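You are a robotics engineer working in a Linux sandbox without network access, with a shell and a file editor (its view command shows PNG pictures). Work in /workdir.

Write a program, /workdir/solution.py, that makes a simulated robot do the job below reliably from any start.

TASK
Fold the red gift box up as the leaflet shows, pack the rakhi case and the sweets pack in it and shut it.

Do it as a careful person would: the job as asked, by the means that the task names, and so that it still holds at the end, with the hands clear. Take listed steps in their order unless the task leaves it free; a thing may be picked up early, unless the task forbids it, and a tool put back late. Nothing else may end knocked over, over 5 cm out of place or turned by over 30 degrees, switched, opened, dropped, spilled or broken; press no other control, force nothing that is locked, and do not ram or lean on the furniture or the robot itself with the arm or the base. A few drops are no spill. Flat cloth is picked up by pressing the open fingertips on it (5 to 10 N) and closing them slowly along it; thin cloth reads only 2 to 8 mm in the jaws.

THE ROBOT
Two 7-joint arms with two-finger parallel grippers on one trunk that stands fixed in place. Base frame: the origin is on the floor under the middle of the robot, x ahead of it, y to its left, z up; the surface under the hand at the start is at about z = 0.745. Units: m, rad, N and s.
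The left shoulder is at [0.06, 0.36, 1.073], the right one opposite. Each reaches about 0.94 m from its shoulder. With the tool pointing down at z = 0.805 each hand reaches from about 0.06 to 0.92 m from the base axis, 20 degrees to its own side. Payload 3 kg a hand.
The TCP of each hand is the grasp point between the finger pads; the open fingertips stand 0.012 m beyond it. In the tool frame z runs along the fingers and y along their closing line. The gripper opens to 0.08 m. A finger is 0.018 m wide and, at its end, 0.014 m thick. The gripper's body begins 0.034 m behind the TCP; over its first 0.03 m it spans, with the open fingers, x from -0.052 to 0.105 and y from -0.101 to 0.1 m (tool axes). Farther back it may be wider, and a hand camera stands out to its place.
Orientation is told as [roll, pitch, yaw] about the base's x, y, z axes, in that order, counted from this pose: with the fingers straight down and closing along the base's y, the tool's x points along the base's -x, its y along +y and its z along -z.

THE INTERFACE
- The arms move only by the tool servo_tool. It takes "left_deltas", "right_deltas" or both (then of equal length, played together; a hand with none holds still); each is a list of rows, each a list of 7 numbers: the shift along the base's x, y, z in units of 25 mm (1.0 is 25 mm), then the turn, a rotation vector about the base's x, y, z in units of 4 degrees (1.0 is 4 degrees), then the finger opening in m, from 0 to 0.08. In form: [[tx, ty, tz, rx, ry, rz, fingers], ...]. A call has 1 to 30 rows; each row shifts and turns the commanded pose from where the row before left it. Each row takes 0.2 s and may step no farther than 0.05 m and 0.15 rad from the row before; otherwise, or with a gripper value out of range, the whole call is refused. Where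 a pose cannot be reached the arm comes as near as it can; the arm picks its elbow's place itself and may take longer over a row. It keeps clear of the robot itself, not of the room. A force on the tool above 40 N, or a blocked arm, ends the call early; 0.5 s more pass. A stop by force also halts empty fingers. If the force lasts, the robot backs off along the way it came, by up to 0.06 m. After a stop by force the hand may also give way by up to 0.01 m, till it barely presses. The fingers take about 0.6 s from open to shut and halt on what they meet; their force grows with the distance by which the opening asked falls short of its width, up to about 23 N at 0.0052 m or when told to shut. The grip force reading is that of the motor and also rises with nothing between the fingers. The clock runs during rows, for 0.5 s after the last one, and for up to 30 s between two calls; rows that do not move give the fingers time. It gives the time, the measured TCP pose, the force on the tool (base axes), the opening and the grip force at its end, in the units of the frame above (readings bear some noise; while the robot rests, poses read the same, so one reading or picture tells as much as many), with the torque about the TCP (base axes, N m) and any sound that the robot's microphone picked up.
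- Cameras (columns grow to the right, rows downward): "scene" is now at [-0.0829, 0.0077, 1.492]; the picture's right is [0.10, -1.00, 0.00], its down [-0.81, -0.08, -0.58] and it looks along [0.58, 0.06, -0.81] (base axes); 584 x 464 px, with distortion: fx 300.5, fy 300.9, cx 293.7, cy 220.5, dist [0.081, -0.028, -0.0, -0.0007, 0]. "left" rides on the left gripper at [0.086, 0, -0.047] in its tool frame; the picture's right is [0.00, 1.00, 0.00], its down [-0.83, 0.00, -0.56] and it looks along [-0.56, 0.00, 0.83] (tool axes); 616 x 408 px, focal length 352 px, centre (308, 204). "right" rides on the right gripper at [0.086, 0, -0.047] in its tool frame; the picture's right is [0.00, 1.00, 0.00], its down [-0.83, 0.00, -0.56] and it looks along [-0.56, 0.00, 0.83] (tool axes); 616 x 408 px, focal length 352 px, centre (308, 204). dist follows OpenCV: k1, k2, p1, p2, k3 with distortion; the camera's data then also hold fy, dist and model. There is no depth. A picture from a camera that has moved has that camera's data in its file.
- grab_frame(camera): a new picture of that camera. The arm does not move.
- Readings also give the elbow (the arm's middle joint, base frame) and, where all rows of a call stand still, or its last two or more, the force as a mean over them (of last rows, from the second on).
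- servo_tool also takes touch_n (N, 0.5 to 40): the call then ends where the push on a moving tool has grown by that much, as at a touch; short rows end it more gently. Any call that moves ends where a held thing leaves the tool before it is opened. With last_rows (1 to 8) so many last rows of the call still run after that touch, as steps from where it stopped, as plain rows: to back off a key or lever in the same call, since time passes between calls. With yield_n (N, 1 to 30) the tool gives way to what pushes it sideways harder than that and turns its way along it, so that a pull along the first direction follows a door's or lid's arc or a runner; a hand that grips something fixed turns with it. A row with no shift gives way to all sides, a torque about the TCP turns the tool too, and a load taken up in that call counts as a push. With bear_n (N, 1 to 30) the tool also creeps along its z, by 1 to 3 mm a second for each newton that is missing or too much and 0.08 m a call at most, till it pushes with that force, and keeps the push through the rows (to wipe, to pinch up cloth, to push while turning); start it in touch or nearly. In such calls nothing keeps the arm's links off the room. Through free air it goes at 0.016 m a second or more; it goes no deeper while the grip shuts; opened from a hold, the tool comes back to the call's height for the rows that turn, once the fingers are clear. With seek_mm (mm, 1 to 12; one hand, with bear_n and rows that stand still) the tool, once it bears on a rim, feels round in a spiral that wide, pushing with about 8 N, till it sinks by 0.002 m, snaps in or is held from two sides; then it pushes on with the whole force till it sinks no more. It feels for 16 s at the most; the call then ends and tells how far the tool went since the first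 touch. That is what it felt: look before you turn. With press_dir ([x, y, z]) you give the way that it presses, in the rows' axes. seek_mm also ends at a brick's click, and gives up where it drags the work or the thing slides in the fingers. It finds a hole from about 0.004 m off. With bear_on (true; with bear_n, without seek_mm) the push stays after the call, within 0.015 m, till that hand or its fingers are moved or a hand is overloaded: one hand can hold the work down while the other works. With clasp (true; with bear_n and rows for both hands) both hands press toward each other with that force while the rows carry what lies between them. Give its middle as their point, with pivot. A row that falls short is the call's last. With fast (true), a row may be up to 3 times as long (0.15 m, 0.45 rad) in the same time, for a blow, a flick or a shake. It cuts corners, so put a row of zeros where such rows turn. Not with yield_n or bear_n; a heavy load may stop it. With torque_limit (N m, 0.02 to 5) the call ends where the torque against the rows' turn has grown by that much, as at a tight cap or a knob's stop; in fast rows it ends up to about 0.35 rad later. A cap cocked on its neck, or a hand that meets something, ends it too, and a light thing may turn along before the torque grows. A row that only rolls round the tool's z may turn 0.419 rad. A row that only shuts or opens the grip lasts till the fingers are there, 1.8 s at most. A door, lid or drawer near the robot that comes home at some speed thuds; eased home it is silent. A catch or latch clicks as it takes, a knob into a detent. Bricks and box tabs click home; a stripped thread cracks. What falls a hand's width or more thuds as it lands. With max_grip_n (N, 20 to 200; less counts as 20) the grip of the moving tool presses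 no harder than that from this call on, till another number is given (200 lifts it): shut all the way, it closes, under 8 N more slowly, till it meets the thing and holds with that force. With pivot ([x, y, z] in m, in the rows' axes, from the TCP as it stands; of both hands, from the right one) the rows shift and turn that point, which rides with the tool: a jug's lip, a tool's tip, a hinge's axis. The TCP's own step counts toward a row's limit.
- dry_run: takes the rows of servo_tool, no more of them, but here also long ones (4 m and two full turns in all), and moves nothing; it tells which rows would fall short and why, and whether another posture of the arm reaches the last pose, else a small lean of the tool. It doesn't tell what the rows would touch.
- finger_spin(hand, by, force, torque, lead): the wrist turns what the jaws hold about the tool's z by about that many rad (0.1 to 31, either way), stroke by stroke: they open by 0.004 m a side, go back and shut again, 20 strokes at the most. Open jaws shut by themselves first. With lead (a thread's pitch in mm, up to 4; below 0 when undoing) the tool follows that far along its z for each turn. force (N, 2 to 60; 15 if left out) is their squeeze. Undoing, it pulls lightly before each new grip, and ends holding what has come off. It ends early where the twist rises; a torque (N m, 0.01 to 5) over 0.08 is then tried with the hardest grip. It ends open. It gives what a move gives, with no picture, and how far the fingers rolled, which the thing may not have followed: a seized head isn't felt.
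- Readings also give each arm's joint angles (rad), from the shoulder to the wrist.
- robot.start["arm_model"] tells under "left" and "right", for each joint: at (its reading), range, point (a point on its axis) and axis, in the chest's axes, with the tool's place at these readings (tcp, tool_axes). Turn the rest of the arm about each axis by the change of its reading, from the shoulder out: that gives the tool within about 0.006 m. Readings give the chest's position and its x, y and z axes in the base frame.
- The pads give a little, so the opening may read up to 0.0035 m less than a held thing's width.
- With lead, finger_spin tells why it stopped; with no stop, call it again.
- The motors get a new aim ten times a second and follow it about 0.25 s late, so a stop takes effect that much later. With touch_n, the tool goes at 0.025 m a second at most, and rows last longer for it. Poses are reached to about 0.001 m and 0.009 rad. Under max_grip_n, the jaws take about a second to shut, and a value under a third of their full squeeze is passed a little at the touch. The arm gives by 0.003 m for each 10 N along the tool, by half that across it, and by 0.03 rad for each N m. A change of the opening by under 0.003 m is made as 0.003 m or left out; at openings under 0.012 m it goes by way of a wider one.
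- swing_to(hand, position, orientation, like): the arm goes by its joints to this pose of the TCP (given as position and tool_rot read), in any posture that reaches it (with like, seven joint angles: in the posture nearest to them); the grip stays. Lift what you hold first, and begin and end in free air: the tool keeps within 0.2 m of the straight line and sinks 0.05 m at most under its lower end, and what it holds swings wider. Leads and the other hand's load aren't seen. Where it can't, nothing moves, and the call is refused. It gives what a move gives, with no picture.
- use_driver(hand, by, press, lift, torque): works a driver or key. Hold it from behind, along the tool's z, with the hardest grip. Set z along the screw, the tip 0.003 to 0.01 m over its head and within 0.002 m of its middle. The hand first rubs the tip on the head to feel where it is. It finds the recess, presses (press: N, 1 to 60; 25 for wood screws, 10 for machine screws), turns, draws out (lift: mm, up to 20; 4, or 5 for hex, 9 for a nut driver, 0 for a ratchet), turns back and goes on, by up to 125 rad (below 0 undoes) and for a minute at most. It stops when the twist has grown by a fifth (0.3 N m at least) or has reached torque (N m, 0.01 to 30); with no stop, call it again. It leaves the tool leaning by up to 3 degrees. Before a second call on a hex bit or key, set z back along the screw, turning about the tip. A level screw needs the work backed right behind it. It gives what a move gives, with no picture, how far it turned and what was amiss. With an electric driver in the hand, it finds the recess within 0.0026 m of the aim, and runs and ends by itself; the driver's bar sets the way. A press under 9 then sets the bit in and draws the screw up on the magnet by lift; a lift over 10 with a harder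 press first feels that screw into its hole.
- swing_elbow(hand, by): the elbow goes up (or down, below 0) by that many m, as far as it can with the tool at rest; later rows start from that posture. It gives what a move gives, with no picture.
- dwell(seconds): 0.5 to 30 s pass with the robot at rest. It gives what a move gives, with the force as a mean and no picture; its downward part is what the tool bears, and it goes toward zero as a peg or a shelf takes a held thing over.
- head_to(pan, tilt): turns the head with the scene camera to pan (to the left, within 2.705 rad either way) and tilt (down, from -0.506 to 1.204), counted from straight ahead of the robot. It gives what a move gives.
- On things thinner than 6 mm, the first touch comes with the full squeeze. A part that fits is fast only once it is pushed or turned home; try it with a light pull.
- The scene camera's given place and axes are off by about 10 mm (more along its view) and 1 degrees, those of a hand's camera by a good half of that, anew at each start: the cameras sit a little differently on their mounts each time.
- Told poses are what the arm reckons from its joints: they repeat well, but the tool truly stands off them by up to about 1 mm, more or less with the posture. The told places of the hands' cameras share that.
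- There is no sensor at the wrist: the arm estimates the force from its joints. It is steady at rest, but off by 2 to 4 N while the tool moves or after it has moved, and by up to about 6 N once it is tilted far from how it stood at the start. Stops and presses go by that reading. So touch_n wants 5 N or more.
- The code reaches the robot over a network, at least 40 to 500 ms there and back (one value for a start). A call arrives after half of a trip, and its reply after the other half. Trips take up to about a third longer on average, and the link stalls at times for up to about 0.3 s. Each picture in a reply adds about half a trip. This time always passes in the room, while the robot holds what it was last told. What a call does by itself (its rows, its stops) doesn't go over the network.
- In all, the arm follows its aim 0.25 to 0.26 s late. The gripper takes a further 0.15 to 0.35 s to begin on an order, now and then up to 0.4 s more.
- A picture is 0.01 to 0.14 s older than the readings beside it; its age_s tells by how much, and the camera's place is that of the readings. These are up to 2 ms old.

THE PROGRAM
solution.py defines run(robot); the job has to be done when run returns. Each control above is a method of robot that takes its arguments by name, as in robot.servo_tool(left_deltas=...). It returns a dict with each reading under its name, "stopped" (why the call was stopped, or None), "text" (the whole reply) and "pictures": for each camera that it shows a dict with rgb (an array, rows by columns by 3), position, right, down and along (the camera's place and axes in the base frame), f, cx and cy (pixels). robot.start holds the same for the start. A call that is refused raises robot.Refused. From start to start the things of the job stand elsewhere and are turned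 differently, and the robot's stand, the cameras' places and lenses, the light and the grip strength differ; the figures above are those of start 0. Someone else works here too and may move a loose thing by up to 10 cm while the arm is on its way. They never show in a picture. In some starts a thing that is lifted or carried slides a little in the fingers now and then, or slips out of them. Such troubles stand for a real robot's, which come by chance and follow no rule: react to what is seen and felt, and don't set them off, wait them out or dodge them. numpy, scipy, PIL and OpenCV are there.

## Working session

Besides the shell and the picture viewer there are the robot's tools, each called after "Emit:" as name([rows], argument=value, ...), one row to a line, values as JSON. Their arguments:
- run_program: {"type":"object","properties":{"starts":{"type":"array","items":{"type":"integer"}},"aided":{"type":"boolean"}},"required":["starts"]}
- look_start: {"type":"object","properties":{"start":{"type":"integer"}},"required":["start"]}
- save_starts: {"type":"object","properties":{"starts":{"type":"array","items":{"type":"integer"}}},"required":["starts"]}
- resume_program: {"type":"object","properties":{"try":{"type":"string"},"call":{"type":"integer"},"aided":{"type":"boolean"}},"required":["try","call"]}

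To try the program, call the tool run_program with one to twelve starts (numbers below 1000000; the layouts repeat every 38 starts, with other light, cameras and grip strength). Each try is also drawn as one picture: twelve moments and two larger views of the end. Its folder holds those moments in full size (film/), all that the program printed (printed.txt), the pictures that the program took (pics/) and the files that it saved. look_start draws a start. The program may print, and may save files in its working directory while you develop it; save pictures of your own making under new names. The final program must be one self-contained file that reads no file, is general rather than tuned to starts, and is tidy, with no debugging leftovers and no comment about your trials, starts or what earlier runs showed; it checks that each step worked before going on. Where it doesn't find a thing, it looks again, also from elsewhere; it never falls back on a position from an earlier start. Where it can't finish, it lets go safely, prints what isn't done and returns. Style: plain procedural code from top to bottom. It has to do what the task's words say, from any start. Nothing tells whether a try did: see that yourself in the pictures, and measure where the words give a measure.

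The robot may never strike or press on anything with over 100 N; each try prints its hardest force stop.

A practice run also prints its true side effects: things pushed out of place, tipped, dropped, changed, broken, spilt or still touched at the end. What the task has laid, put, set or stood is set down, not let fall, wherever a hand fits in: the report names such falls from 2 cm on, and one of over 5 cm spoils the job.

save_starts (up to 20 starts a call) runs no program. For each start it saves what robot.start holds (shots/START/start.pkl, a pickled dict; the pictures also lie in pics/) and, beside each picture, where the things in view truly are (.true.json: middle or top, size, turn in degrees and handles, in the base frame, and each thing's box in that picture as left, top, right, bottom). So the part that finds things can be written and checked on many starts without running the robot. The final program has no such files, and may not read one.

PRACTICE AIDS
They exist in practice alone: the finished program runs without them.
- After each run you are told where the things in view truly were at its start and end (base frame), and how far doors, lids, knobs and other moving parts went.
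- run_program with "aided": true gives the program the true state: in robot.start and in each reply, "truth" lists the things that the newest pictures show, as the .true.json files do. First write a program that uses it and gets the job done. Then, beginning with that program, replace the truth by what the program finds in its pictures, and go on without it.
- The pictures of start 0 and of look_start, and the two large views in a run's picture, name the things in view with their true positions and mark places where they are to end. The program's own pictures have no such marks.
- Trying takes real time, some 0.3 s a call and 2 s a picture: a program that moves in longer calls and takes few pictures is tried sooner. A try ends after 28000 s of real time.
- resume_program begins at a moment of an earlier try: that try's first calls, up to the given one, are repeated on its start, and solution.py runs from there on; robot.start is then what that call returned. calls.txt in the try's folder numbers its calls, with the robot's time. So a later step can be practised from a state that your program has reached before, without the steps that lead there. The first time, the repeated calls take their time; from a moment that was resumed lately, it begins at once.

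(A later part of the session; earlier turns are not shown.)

```bash
cd /workdir && cat src/a_head.py src/c_motion.py
```

```text
"""Folds the red gift box as its leaflet shows, packs the rakhi case and the sweets in it and shuts it.

Lengths are in mm and angles in degrees. The box frame has its origin on the table under the middle of
the box's floor: u to the right as seen from the front wall, v toward the lid, z up.
A pose of a hand is (place of the TCP, tool axes, finger opening), in the base frame.
"""
import cv2
import numpy as np
from scipy.optimize import least_squares, minimize
from scipy.spatial.transform import Rotation

TABLE = 745.0
CARD = 3.0
TIP = 12.4
FINGER_HALF_WIDTH = 9.0
FINGER_THICKNESS = 13.2
X, Y, Z = np.eye(3)
LEFT, RIGHT = -1, 1
NAME = {LEFT: "left", RIGHT: "right"}
CAMERAS = ("scene", "left", "right")

# The flat blank, panel by panel: parent, outline (anticlockwise, the crease to the parent first) and
# the outline's edges that are creases. The panels of the right half are mirrored to the left.
MIDDLE_PANELS = {
    "floor": (None, [(-81.5, -76.5), (81.5, -76.5), (81.5, 76.5), (-81.5, 76.5)], (0, 1, 2, 3)),
    "front wall": ("floor", [(82.5, -76.5), (-82.5, -76.5), (-82.5, -121.6), (82.5, -121.6)], (0, 2)),
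    "wall top": ("front wall", [(78.6, -121.6), (-78.6, -121.6), (-78.6, -128.3), (78.6, -128.3)], (0, 2)),
    "inner wall": ("wall top", [(78.6, -128.3), (-78.6, -128.3), (-75.8, -171.8), (75.8, -171.8)], (0, 2)),
    "back wall": ("floor", [(-81.3, 76.5), (81.3, 76.5), (81.3, 121.6), (-81.3, 121.6)], (0, 2)),
    "lid": ("back wall", [(-77, 121.6), (77, 121.6), (77, 264.8), (-77, 264.8)], (0, 1, 2, 3)),
    "flap": ("lid", [(-71.9, 264.8), (71.9, 264.8), (60.5, 300.4), (-60.5, 300.4)], (0,)),
}
RIGHT_PANELS = {
    "side": ("floor", [(81.5, 73), (81.5, -73), (126.5, -73), (126.5, 73)], (0, 1, 3)),
    "front ear": ("side", [(124.5, -73), (85, -73), (85, -132.4), (114.6, -132.4), (124.5, -112)], (0,)),
    "back ear": ("side", [(85, 73), (124.5, 73), (124.5, 105), (114.6, 125), (85, 125)], (0,)),
    "tab": ("inner wall", [(63, -171.8), (27, -171.8), (28, -174.7), (62, -174.7)], (0,)),
    "wing": ("lid", [(77, 257.5), (77, 127), (87, 129.8), (100.5, 143), (113.9, 167), (113.9, 243)], (0,)),
}
PANELS = {name: (parent, np.array(outline, float), creases) for name, (parent, outline, creases) in MIDDLE_PANELS.items()}
for part, (parent, outline, creases) in RIGHT_PANELS.items():
    mirrored = [outline[(1 - i) % len(outline)] for i in range(len(outline))]
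    PANELS["right " + part] = ("right side" if parent == "side" else parent, np.array(outline, float), creases)
    PANELS["left " + part] = ("left side" if parent == "side" else parent, np.array(mirrored, float) * (-1, 1),
                              tuple(-i % len(outline) for i in creases))
PACKS = {"rakhi case": (120.0, 42.0, 18.0), "sweets pack": (90.0, 50.0, 18.0)}
OWNER = {"rakhi case": LEFT, "sweets pack": RIGHT}
PACK_GRIP = 6.0
POSE = {"x": 50.0, "y": 50.0, "yaw": 20.0}

LID_PARTS = ("lid", "flap", "left wing", "right wing")
TRAVEL_HEIGHT = 190.0
STIFFNESS = 2.6

known = {}    # the box's x, y and yaw, the angle of each crease, the table's edge, each camera's offset on its mount
white = {}    # each camera's colour of the pale table
aim = {}      # the pose that each hand was last told
reading = {}  # the robot's last readings


def turn(axis, angle):
    return Rotation.from_rotvec(np.radians(angle) * np.asarray(axis, float)).as_matrix()


def unit(angle):
    return np.array([np.cos(np.radians(angle)), np.sin(np.radians(angle))])


def wrapped(angle):
    return (angle + 180) % 360 - 180


# ---------------------------------------------------------------- moving

def in_base(u, v, z):
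    return turn(Z, known["yaw"]) @ (u, v, z) + (known["x"], known["y"], TABLE)


def in_box(point):
    return (point - (known["x"], known["y"], TABLE)) @ turn(Z, known["yaw"])


def upright(camera):
    """Tool axes with the fingers straight down and the hand's camera standing out in this direction."""
    return turn(Z, camera) @ np.diag([1.0, -1.0, -1.0])


def over(x, y, z, camera, opening=80):
    """The pose with the fingertips at height z over this place on the table."""
    return np.array([x, y, TABLE + z + TIP]), upright(camera), opening


def pose(u, v, z, camera, opening=0, toward=0, lean=0, edge=0):
    """The pose with the fingertips at this point of the box frame and the hand's top leaning toward a direction.

    The point meant lies on the fingertips' end face, by edge from their middle in that direction."""
    direction = np.append(unit(known["yaw"] + toward), 0)
    tilt = turn(np.cross(Z, direction), lean)
    axes = tilt @ upright(known["yaw"] + camera)
    return in_base(u, v, z) - edge * tilt @ direction - TIP * axes[:, 2], axes, opening


def shifted(start, u=0, v=0, z=0, opening=None):
    return start[0] + turn(Z, known["yaw"]) @ (u, v, z), start[1], start[2] if opening is None else opening


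def swung(start, point, toward, angle):
    """The pose after tipping toward a direction about a level axis through this point of the box frame."""
    tilt, centre = turn(np.cross(Z, np.append(unit(known["yaw"] + toward), 0)), angle), in_base(*point)
    return centre + tilt @ (start[0] - centre), tilt @ start[1], start[2]


def outward(hand):
    """The direction in the box frame that points to this hand's own side while the lid lies away from the robot."""
    return 90 - 90 * hand


def measured(hand):
    axes = Rotation.from_euler("xyz", reading[NAME[hand] + "_tool_rot"]).as_matrix() @ upright(180)
    return 1000 * np.array(reading[NAME[hand] + "_position"]), axes


def width(hand):
    return 1000 * reading[NAME[hand] + "_gripper_width"]


def move(robot, paths, step=40, swing=8, rest=0, touch=None):
    """Takes the hands together through their poses, at step mm and swing degrees a row, and holds for rest rows.

    Returns whether a touch of so many newtons ended the move; any other stop is an error."""
    rows, now = {hand: [] for hand in paths}, {hand: aim[hand] for hand in paths}
    for index in range(max(map(len, paths.values()))):
        goals = {hand: path[min(index, len(path) - 1)] for hand, path in paths.items()}
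        shifts = {hand: goals[hand][0] - now[hand][0] for hand in paths}
        turns = {hand: Rotation.from_matrix(goals[hand][1] @ now[hand][1].T).as_rotvec(degrees=True) for hand in paths}
        count = max(1, *(int(np.ceil(max(np.linalg.norm(shifts[hand]) / step, np.linalg.norm(turns[hand]) / swing))) for hand in paths))
        for hand in paths:
            rows[hand] += [[*(shifts[hand] / count / 25).tolist(), *(turns[hand] / count / 4).tolist(), goals[hand][2] / 1000]] * count
        now = goals
    for hand in paths:
        rows[hand] += [[0.0] * 6 + rows[hand][-1][6:]] * rest
    options = {} if touch is None else {"touch_n": touch}
    for first in range(0, max(map(len, rows.values())), 30):
        reading.update(robot.servo_tool(**{NAME[hand] + "_deltas": rows[hand][first:first + 30] for hand in paths}, **options))
        if reading["stopped"] or "out of reach" in reading["text"]:
            for hand in aim if reading["stopped"] else paths:
                aim[hand] = (*measured(hand), rows[hand][min(first + 29, len(rows[hand]) - 1)][6] * 1000 if hand in paths else aim[hand][2])
            if touch is not None and "touch" in (reading["stopped"] or ""):
                return True
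            raise RuntimeError(reading["stopped"] or "a hand could not reach its place")
    aim.update(now)
    return False


def wait(robot, seconds):
    reading.update(robot.dwell(seconds=seconds))


def jaws(robot, hand, opening):
    move(robot, {hand: [shifted(aim[hand], opening=opening)]}, rest=3)


def wrist_turn(hand, axes):
    """The camera's direction, counted so that the wrist can go straight from one such value to another."""
    middle = 180 + 70 * hand
    return middle + wrapped(np.degrees(np.arctan2(axes[1, 0], axes[0, 0])) - middle)


def travel(robot, goals):
    """Takes the hands straight up, across at a safe height and down to their goals."""
    paths = {}
    for hand, goal in goals.items():
        start = aim[hand]
        high = [(np.append(end[0][:2], max(end[0][2], TABLE + TRAVEL_HEIGHT + TIP)), end[1], end[2]) for end in (start, goal)]
        halfway = (high[0][0] + high[1][0]) / 2, upright((wrist_turn(hand, start[1]) + wrist_turn(hand, goal[1])) / 2), goal[2]
        paths[hand] = [high[0], halfway, high[1], goal]
    move(robot, paths, step=45)


def aside(hand):
    return over(450, -360 * hand, 290, 180 + 90 * hand)


def lookout(hand, v):
    """Where this hand's camera sees the box from its own side, with this part of the box in the middle."""
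    x, y, _ = in_base(0, v, 0)
    return over(min(x, 640), y - 140 * hand, 240, 180 + 90 * hand)


def press(robot, hand, force):
    """From a light touch, presses down so hard. The arm gives forward as it does, which is allowed for."""
    depth = force / STIFFNESS
    move(robot, {hand: [(aim[hand][0] - (0.3 * depth, 0, depth), *aim[hand][1:])]}, step=3, rest=1)


def lift_off(robot, hand):
    """Takes the load off a pressing hand slowly and raises it clear of the box."""
    start = measured(hand)[0], *aim[hand][1:]
    move(robot, {hand: [shifted(start, z=8)]}, step=4)
    move(robot, {hand: [shifted(start, z=max(TABLE + TRAVEL_HEIGHT - start[0][2], 10))]}, step=25)


def let_go(robot):
    """Opens what is gripped and takes both hands up and to their sides."""
    for hand in NAME:
        aim[hand] = (*measured(hand), min(max(width(hand) + 14 * (width(hand) > 2), 0), 80))
    move(robot, {hand: [aim[hand]] for hand in NAME}, rest=3)
    move(robot, {hand: [shifted(aim[hand], z=25)] for hand in NAME}, step=6)
    travel(robot, {hand: aside(hand) for hand in NAME})


# ---------------------------------------------------------------- keeping track of the box

def survey(robot, changed=None, hands=(LEFT, RIGHT), v=50):
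    """Measures the box with the hands' cameras. If it is not where it was, the head's camera looks for it."""
    changed = changed or {}
    for attempt in range(3):
        travel(robot, {hand: lookout(hand, v) for hand in hands})
        views = [snap(robot, NAME[hand]) for hand in hands]
        if locate(views, changed) > 0.45:
            return
        before = dict(known)
        known.update(search(views, known, PANELS, 50, 14))
        if locate(views, changed) > 0.45:
            return
        known.update(before)
        if len(hands) < 2:
            break
        travel(robot, {hand: aside(hand) for hand in hands})
        known.update(search([snap(robot, camera) for camera in CAMERAS], known, PANELS, 150, 40 + 140 * attempt))
    raise RuntimeError("the box does not look as it should")


def glance(robot, hand, parts=PANELS, state=None):
    """Refines the box's pose from where this hand hovers; tells whether the box is still where it was."""
    views = [snap(robot, NAME[hand])]
    state = fit(views, {**known, **(state or {})}, {"x": 2.0, "y": 2.0, "yaw": 0.5}, parts, reaches=(12, 6, 3))
    found, expected = agreement(views, state, parts, reach=4)
    if expected < 25:
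        return True
    if found < 0.35 * expected:
        return False
    known.update({key: state[key] for key in POSE})
    return True


def approach(robot, hand, goal, height=90):
    """Brings the hand to this height over goal(), a pose that follows the box, with the other hand out of its way."""
    for attempt in range(3):
        x, y, _ = in_base(0, 50, 0)
        travel(robot, {hand: shifted(goal(), z=height), -hand: over(min(x, 600), y + 260 * hand, 240, 180 - 90 * hand)})
        if glance(robot, hand):
            return
        survey(robot)


def pin(robot, hand, goal, force=27):
    """Holds the box down on the table with this hand's fingertips."""
    approach(robot, hand, goal)
    move(robot, {hand: [shifted(goal(), z=12)]}, step=20)
    move(robot, {hand: [goal()]}, step=4)
    press(robot, hand, force)


def pinch(robot, hand, goal, thickness):
    """Takes a standing wall of the box between the jaws."""
    approach(robot, hand, goal)
    move(robot, {hand: [shifted(goal(), z=45)]}, step=20)
    if move(robot, {hand: [shifted(goal(), z=15)]}, step=5, touch=9):
        raise RuntimeError("a finger came down on the wall")
    move(robot, {hand: [goal()]}, step=8)
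    jaws(robot, hand, 0)
    if not thickness - 2.5 < width(hand) < thickness + 4:
        raise RuntimeError("the wall is not between the jaws")


def release(robot, hand):
    jaws(robot, hand, 30)
    move(robot, {hand: [shifted(aim[hand], z=60)]}, step=15)
```

```bash
cd /workdir && cat src/d_steps.py src/e_run.py dev/mk.py dev/hook.py dev/lg.sh dev/callat.sh
```

```text
# ---------------------------------------------------------------- getting ready

def look_around(robot):
    """Finds the blank and the table's edge and, from many views of the blank, how each camera sits on its mount."""
    for attempt in range(3):
        reading.update(robot.head_to(pan=(0, 0.25, -0.25)[attempt], tilt=0.95))
        travel(robot, {hand: aside(hand) for hand in NAME})
        views = [snap(robot, "scene")]
        rough = find_blank(views[0])
        if rough is None:
            continue
        known.update({key: rough[key] for key in POSE})
        x, y, _ = in_base(0, 60, 0)
        for hand in NAME:
            for camera in (180 + 10 * hand, 180 + 90 * hand, 180 + 160 * hand):
                out = 165 * unit(camera)
                travel(robot, {hand: over(min(x + out[0], 620), y + out[1], 250, camera)})
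                views.append(snap(robot, NAME[hand]))
            travel(robot, {hand: aside(hand)})
        state = fit(views, search(views[1:], known, PANELS, 60, 10), {**POSE, **mount_errors(*CAMERAS)},
                    reaches=(24, 16, 10, 6, 4, 3, 2))
        if all(found > 0.55 * expected for found, expected in (agreement([view], state) for view in views)):
            known.update(state)
            known["edge"] = find_table_edge(views[0])
            if known["edge"] is not None:
                return
    raise RuntimeError("the blank or the table's edge cannot be found")


def seek_pack(robot, hand, name):
    """Looks for a pack on the table with the head's camera and then with the hands'."""
    travel(robot, {side: aside(side) for side in NAME})
    for camera in ("scene", NAME[hand], NAME[-hand]):
        place = find_pack(snap(robot, camera), name)
        if place is not None:
            return place
    for x, y in ((380, 420), (560, 420), (560, 150), (380, 150)):
        travel(robot, {hand: over(x, -y * hand, 290, 180 + 90 * hand)})
        place = find_pack(snap(robot, NAME[hand]), name)
        if place is not None:
            return place
    raise RuntimeError(f"the {name} cannot be found")


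def pick(robot, hand, name, place=None):
    """Grips a pack across its width, gently, and raises it just off the table."""
    across = PACKS[name][1]
    for attempt in range(6):
        place = seek_pack(robot, hand, name) if place is None else place
        middle = 180 + 45 * hand
        camera = middle + wrapped(2 * (place[2] - middle)) / 2
        back = 35 * unit(camera)
        travel(robot, {hand: over(place[0] + back[0], place[1] + back[1], 110, camera)})
        place = find_pack(snap(robot, NAME[hand]), name)
        if place is None:
            continue
        camera += wrapped(2 * (place[2] - camera)) / 2
        move(robot, {hand: [over(place[0], place[1], 60, camera)]}, step=20)
        again = find_pack(snap(robot, NAME[hand]), name)
        if again is None or np.linalg.norm(again[:2] - place[:2]) > 6:
            place = again
            continue
        move(robot, {hand: [over(place[0], place[1], 30, camera)]}, step=10)
        if not move(robot, {hand: [over(place[0], place[1], PACK_GRIP, camera)]}, step=5, touch=8):
            jaws(robot, hand, across - 4)
            if across - 3.2 < width(hand) < across + 3:
                move(robot, {hand: [shifted(aim[hand], z=8)]}, step=4)
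                return
        jaws(robot, hand, 80)
        place = None
    raise RuntimeError(f"the {name} cannot be gripped")


def carry(robot, hand, name, path, step=14):
    """Carries a pack along a path; tells whether it is still in the jaws."""
    across = PACKS[name][1]
    try:
        move(robot, {hand: [(place, axes, across - 4) for place, axes, _ in path]}, step=step, swing=5)
    except RuntimeError:
        if width(hand) > across - 3.2:
            raise
    return width(hand) > across - 3.2


def clear_table(robot):
    """Sets each pack down far out on its own side, unless it lies there already."""
    for name, hand in OWNER.items():
        for attempt in range(5):
            place = seek_pack(robot, hand, name)
            if -hand * place[1] > 345 and place[0] < known["edge"] + 200:
                break
            pick(robot, hand, name, place)
            spot = (known["edge"] + 120, -375 * hand)
            if carry(robot, hand, name, [over(*spot, PACK_GRIP + 8, 180)]):
                move(robot, {hand: [shifted(aim[hand], z=-8)]}, step=4, touch=8)
            jaws(robot, hand, 80)
        else:
            raise RuntimeError(f"the {name} cannot be moved out of the way")


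def sliding(start, centre, x, y, angle):
    """The poses that slide the box by x and y and turn it by an angle about its centre, from a hand's hold on it."""
    return [(centre + share * np.array([x, y, 0]) + turn(Z, share * angle) @ (start[0] - centre),
             turn(Z, share * angle) @ start[1], start[2]) for share in np.linspace(0, 1, 9)[1:]]


def square_up(robot):
    """Slides the blank under the fingertips till it lies straight ahead, lid away, near the table's edge."""
    goal = np.array([max(known["edge"] + 165, 460) + 55, 0])
    for attempt in range(7):
        angle = wrapped(-90 - known["yaw"])
        if abs(angle) < 5 and np.linalg.norm(in_base(0, 55, 0)[:2] - goal) < 15:
            return
        angle = np.clip(angle, -85, 85)
        camera = 250 - angle / 2 - known["yaw"]
        pin(robot, RIGHT, lambda: pose(0, 55, CARD, camera, 80), force=16)
        centre = in_base(0, 55, 0)
        move(robot, {RIGHT: sliding(aim[RIGHT], centre, *(goal - centre[:2]), angle)}, step=10, swing=3, rest=1)
        lift_off(robot, RIGHT)
        known["yaw"] = wrapped(known["yaw"] + angle)
        known["x"], known["y"] = goal - 55 * unit(known["yaw"] + 90)
        survey(robot)
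    raise RuntimeError("the blank does not slide into place")


# ---------------------------------------------------------------- folding the tray

def crease_side(robot, side):
    """Gives a side its first bend: one hand holds it down, and a rubber pad lifts the blank by its other edge."""
    other = NAME[-side] + " side"
    pin(robot, side, lambda: pose(99 * side, 0, CARD, outward(side), 80, outward(side), 21, FINGER_HALF_WIDTH), force=23)
    length = 163 + 45 * np.cos(np.radians(known[other]))

    def lifter(angle, gap):
        reach, height = (length + gap) * unit(angle)
        return pose(side * (81.5 - reach), 0, height - 0.2, -90, 44, outward(-side), 5, 22)

    travel(robot, {-side: shifted(lifter(0, 8), z=70)})
    move(robot, {-side: [shifted(lifter(0, 8), z=12)]}, step=20)
    move(robot, {-side: [lifter(0, 5), lifter(0, -3.5), lifter(0, -3.5)]}, step=3)
    arc = [lifter(angle, -3.5) for angle in np.linspace(0, 30, 11)]
    move(robot, {-side: arc}, step=8, rest=20)
    move(robot, {-side: arc[::-1][:-1] + [lifter(2, 12)]}, step=11)
    move(robot, {-side: [shifted(aim[-side], z=60)]})
    lift_off(robot, side)
    survey(robot, {"left side": (0, 30), "right side": (0, 30)})


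def pusher(hinge, out, length, angle):
    """Shut fingertips behind a panel of this length that has risen by this angle. Its crease passes through hinge,
    and flat it pointed in the direction out. While it is low they lean in under its edge and bear against it."""
    lean = np.interp(angle, (12, 30, 150, 178), (10, 19, 19, 8))
    overlap = np.interp(angle, (20, 30, 75), (4, 4.5, 9))
    squeeze = np.interp(angle, (10, 15, 30, 75), (2, 3, 3, 0))
    if angle < 90 - lean:
        tip = (length - squeeze) * unit(angle) - overlap * unit(90 - lean)
    else:
        tip = (length - overlap) * unit(angle)
    reach, height = tip + CARD / 2 * (unit(angle - 90) + (0, 1))
    return pose(*(hinge + reach * unit(out)), max(height, 18 * np.sin(np.radians(lean))), out, 0, out, lean, -FINGER_HALF_WIDTH)


def fold(robot, hand, hinge, out, length, start, top, seconds, lid_held=False):
    """Folds a panel from the angle start to the angle top and holds it there, as card springs back by nearly half."""
    first = max(start - 25, 10)
    angles = [first] + [angle for angle in (15, 20, 30, 45, 60, 75, 90, 105, 120, 135, 150, 165) if first < angle < top] + [top]
    travel(robot, {hand: shifted(pusher(hinge, out, length, first), *(8 * unit(out)), 90)})
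    if not (glance(robot, hand, LID_PARTS, {"back wall": 0, "lid": 0}) if lid_held else glance(robot, hand)):
        raise RuntimeError("the box has moved")
    path = [pusher(hinge, out, length, angle) for angle in angles]
    move(robot, {hand: [shifted(path[0], *(8 * unit(out)), 12)]}, step=20)
    move(robot, {hand: [shifted(path[0], *(6 * unit(out)))]}, step=4)
    move(robot, {hand: path}, step=6)
    wait(robot, seconds)
    move(robot, {hand: [pusher(hinge, out, length, angle) for angle in np.linspace(top, 0.42 * top, 7)[1:]]}, step=12)
    move(robot, {hand: [shifted(aim[hand], *(15 * unit(out)), 60)]})


def hold_floor(robot, hand, u):
    pin(robot, hand, lambda: pose(u * hand, 0, CARD, outward(hand), 80))


def raise_sides(robot):
    """Leaflet step 2."""
    for attempt in range(5):
        side = RIGHT if known["right side"] <= known["left side"] else LEFT
        if known[NAME[side] + " side"] > 8:
            break
        crease_side(robot, side)
    for side in (RIGHT, LEFT):
        name, top = NAME[side] + " side", 146
        for attempt in range(4):
            if known[name] > 81:
                break
            if known[name] > 50:
                top = min(top + (86 - known[name]) / 0.6, 160)
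            hold_floor(robot, -side, 45)
            fold(robot, side, (81.5 * side, 0), outward(side), 45, known[name], top, 7)
            lift_off(robot, -side)
            survey(robot, {name: (0, 105), NAME[side] + " front ear": (-45, 10), NAME[side] + " back ear": (-45, 10)})
        if known[name] < 75:
            raise RuntimeError(f"the {name} does not stay up")


def ear_pusher(side, end, angle, slope):
    """Shut fingertips behind the front (end -1) or back (end 1) ear at this angle; its side stands at slope."""
    inward, along = 33 * unit(90 - angle) + CARD / 2 * unit(180 - angle)
    u, z = (81.5, CARD / 2) + 41 * unit(slope) + inward * unit(slope + 90)
    u += FINGER_HALF_WIDTH * np.clip(unit(angle)[0] / 0.35, -1, 1) - 1.8
    v = 73 + along + FINGER_THICKNESS * np.clip(unit(angle)[1] / 0.35, -1, 1)
    rise = np.interp(angle, (45, 70, 105, 130), (0, 4, 4, 0))
    return pose(side * u, end * v, z - 10 + rise, outward(side), 0, outward(side), 10)


def fold_ear(robot, side, end, top):
    """Sweeps an ear round its upright crease to the angle top and back."""
    start = known[f"{NAME[side]} {'front' if end < 0 else 'back'} ear"] - 22
    slope = min(known[NAME[side] + " side"], 84)
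    travel(robot, {side: shifted(ear_pusher(side, end, start, slope), z=60)})
    if not glance(robot, side):
        raise RuntimeError("the box has moved")
    move(robot, {side: [shifted(ear_pusher(side, end, start, slope), z=22)]}, step=20)
    move(robot, {side: [ear_pusher(side, end, angle, slope) for angle in np.linspace(start, top, 15)]}, step=8)
    wait(robot, 2)
    back = [ear_pusher(side, end, angle, slope) for angle in np.linspace(top, 65, 7)[1:]]
    move(robot, {side: back + [shifted(back[-1], z=50)]}, step=15)


def straighten_side(robot, side):
    """Pushes a side upright again; folding its ears presses it outward."""
    path = [pusher((81.5 * side, 0), outward(side), 45, angle) for angle in (55, 70, 85, 94, 85, 70, 55)]
    travel(robot, {side: shifted(path[0], z=40)})
    move(robot, {side: path + [shifted(path[0], z=40)]}, step=8)


def turn_ears_in(robot):
    """Leaflet step 3."""
    for side in (LEFT, RIGHT):
        wall = NAME[side] + " side"
        ears = {1: NAME[side] + " back ear", -1: NAME[side] + " front ear"}
        for top in (158, 168, 174, None):
            open_ends = [end for end in ears if known[ears[end]] < 81]
            if not open_ends or top is None:
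                break
            hold_floor(robot, -side, 55)
            for end in open_ends:
                fold_ear(robot, side, end, top)
                known[ears[end]] = 85
                survey(robot, {wall: (60, 95), ears[end]: (-30, 115)}, hands=(side,))
            straighten_side(robot, side)
            lift_off(robot, -side)
            survey(robot, {wall: (60, 95), **{ear: (-30, 115) for ear in ears.values()}})
        if min(known[ear] for ear in ears.values()) < 75:
            raise RuntimeError(f"the {NAME[side]} ears do not stay in")


STEPS = [
    ("finding the blank", look_around),
    ("making room", clear_table),
    ("laying the blank straight", square_up),
    ("raising the sides", raise_sides),
    ("turning the ears in", turn_ears_in),
]


def run(robot):
    reading.update(robot.start)
    known.update({name: 0.0 for name in PANELS}, x=0.0, y=0.0, yaw=0.0)
    known.update({(camera, i): 0.0 for camera in CAMERAS for i in range(6)})
    for hand in NAME:
        aim[hand] = (*measured(hand), width(hand))
    for index, (what, step) in enumerate(STEPS):
        try:
            step(robot)
        except (RuntimeError, robot.Refused) as trouble:
            print(f"Stopped while {what}: {trouble}. Not done: {', '.join(name for name, _ in STEPS[index:])}.")
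            let_go(robot)
            return
"""mk.py [first last rundir-prefix] [-v a,b]  -> solution.py with dev hook;  mk.py final -> plain"""
import sys,glob
a=sys.argv[1:]; V=[]
if '-v' in a: i=a.index('-v'); V=a[i+1].split(','); a=a[:i]
src=''.join(open(f).read() for f in sorted(glob.glob('/workdir/src/?_*.py')))
if a!=['final']:
    first,last=(int(a[0]),int(a[1])) if a else (0,99); res=None
    if first:
        d=glob.glob('/workdir/runs/'+a[2]+'*')[0]; res=[eval(l)[1] for l in open(d+'/states.txt') if eval(l)[0]==first][0]; print('resume',d.split('/')[-1],'call',res[3])
    src+=f'\n\nFIRST,LAST,VERBOSE={first},{last},{V}\nRESUME={res!r}\n'+open('/workdir/dev/hook.py').read()
compile(src,'solution.py','exec'); open('/workdir/solution.py','w').write(src)


# ======== dev hook
import time as _time, inspect as _ins
np.set_printoptions(suppress=True,precision=1,linewidth=200)
def log(*a):
    with open('log.txt','a') as f: f.write(' '.join(str(x) for x in a)+'\n')
_SH={'left side':'LS','right side':'RS','left front ear':'LFE','right front ear':'RFE','left back ear':'LBE','right back ear':'RBE','front wall':'FW','wall top':'WT','inner wall':'IW','back wall':'BW','lid':'LID','left wing':'LW','right wing':'RW','flap':'FL'}
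_T={}; _N=[0]; _last={}; _seen={}
def _take(r):
    t=r.get('truth')
    if t is None: return
    for x in (t['things'] if isinstance(t,dict) else t):
        n=x['name'].replace('red gift box ','').replace('lid wing','wing').replace('lid flap','flap'); _T[n]=x; _seen[n]=_N[0]
class _Rb:
    def __init__(s,r): s.r=r; s.start=r.start; s.Refused=r.Refused
    def __getattr__(s,n):
        def f(**k):
            r=getattr(s.r,n)(**k); _N[0]+=1; _take(r)
            if n!='grab_frame':
                if r.get('stopped'): log('   STOP',_who(),r['stopped'][:150])
                for l in r['text'].split('\n'):
                    if l.split(':')[0] not in s.start and not any(w in l for w in ('mean','still pressing','stops so far','joints allow')): log('   NOTE',_who(),l[:200])
            return r
        return f
def _who(): return '<'.join([f.function for f in _ins.stack(0) if not f.function.startswith('_') and f.function not in ('f','move','run','<module>','<lambda>','<listcomp>')][:2])
def _true():
    ch=[]
    for n,s in _SH.items():
        if n in _T and abs(_T[n]['now']-_last.get(n,0))>1.5: ch.append('%s=%.0f'%(s,_T[n]['now'])); _last[n]=_T[n]['now']
    return ' '.join(ch)
def _perr():
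    b=_T.get('red gift box')
    if not b: return ''
    return 'box(%.0f,%.0f,%.0f) err(%.1f,%.1f,%.1f)'%(known['x'],known['y'],known['yaw'],known['x']-1000*b['centre'][0],known['y']-1000*b['centre'][1],wrapped(known['yaw']-b['yaw']))+(' TILT%d'%b['tilt'] if b['tilt'] else '')
_move=move
def move(robot,paths,**k):
    try: return _move(robot,paths,**k)
    finally:
        w=_who()
        if any(x in w for x in VERBOSE) and not w.startswith('travel'):
            o=''
            for h in paths:
                p,R=measured(h); o+=' %s%s F%s w%.1f'%(NAME[h][0],in_box(p+TIP*R[:,2]),np.array(reading[NAME[h]+'_force'])@turn(Z,known['yaw']),width(h))
            log('  #%d'%_N[0],w.split('<')[0],o,_true())
_locate=locate
def locate(views,changed):
    t=_time.time(); r=_locate(views,changed)
    log('#%d t=%.0f'%(_N[0],reading['time_s']),_who().split('<')[-1],'ok=%.2f'%r,_perr(),' '.join('%s=%.0f'%(s,known[n])+('/%.0f'%_T[n]['now'] if n in _T and _N[0]-_seen[n]<3 else '') for n,s in _SH.items() if n in changed or (n in _T and _N[0]-_seen[n]<3 and abs(_T[n]['now']-known[n])>3)),'%.1fs'%(_time.time()-t)); return r
_glance=glance
def glance(robot,hand,*a,**k):
    b=np.array([known[x] for x in POSE]); r=_glance(robot,hand,*a,**k); d=np.array([known[x] for x in POSE])-b
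    if not r or abs(d).max()>1.2 or 'glance' in VERBOSE: log('  #%d glance'%_N[0],_who(),r,d,_perr())
    return r
_find_pack=find_pack
def find_pack(view,name,*a,**k):
    p=_find_pack(view,name,*a,**k); t=_T.get(name)
    if p is None or 'pack' in VERBOSE: log('  #%d pack'%_N[0],view['name'],name,p,(p[:2]-1000*np.array(t['centre'][:2])) if t and p is not None else '')
    return p
_run=run
def run(robot):
    rb=_Rb(robot); _take(robot.start); all_steps=list(STEPS)
    def wrap(i,fn):
        def _g(r):
            if RESUME and i==FIRST:
                known.update(RESUME[0]); white.update({k:np.array(v) for k,v in RESUME[1].items()}); aim.update({h:(np.array(a[0]),np.array(a[1]),a[2]) for h,a in RESUME[2].items()}); _N[0]=RESUME[3]
            log('== step',i,fn.__name__,'t=%.0f call=%d'%(reading['time_s'],_N[0]))
            with open('states.txt','a') as f: f.write(repr((i,({k:(None if v is None else float(v)) for k,v in known.items()},{k:v.tolist() for k,v in white.items()},{h:(a[0].tolist(),a[1].tolist(),float(a[2])) for h,a in aim.items()},_N[0])))+'\n')
            if i>LAST: raise SystemExit
            try: return fn(r)
            except Exception as e: log('FAIL',repr(e)); raise
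        return _g
    STEPS[:]=[(n,wrap(i,f)) for i,(n,f) in enumerate(all_steps+[('end',lambda r:None)])][FIRST:]
    try:
        if 'left_position' not in robot.start: rb.start=robot.dwell(seconds=0.5)
        _run(rb)
    except SystemExit: pass
    log('END',_perr(),' '.join('%s=%.0f'%(s,_T[n]['now']) for n,s in _SH.items() if n in _T),'edge',known.get('edge'))
cd /workdir; date; n=$(ls runs | tail -1 | cut -c1-3); for d in runs/${2:-$n}_*; do echo "##### $d"; sed -E 's/  +/ /g; s/\[ /[/g' $d/log.txt | cut -c1-${1:-220}; cat $d/printed.txt | head -20; done
# callat.sh run time : calls near that time
awk -v t=$2 '($2>t-3 && $2<t+3){print}' /workdir/runs/$1*/calls.txt | cut -c1-60
```

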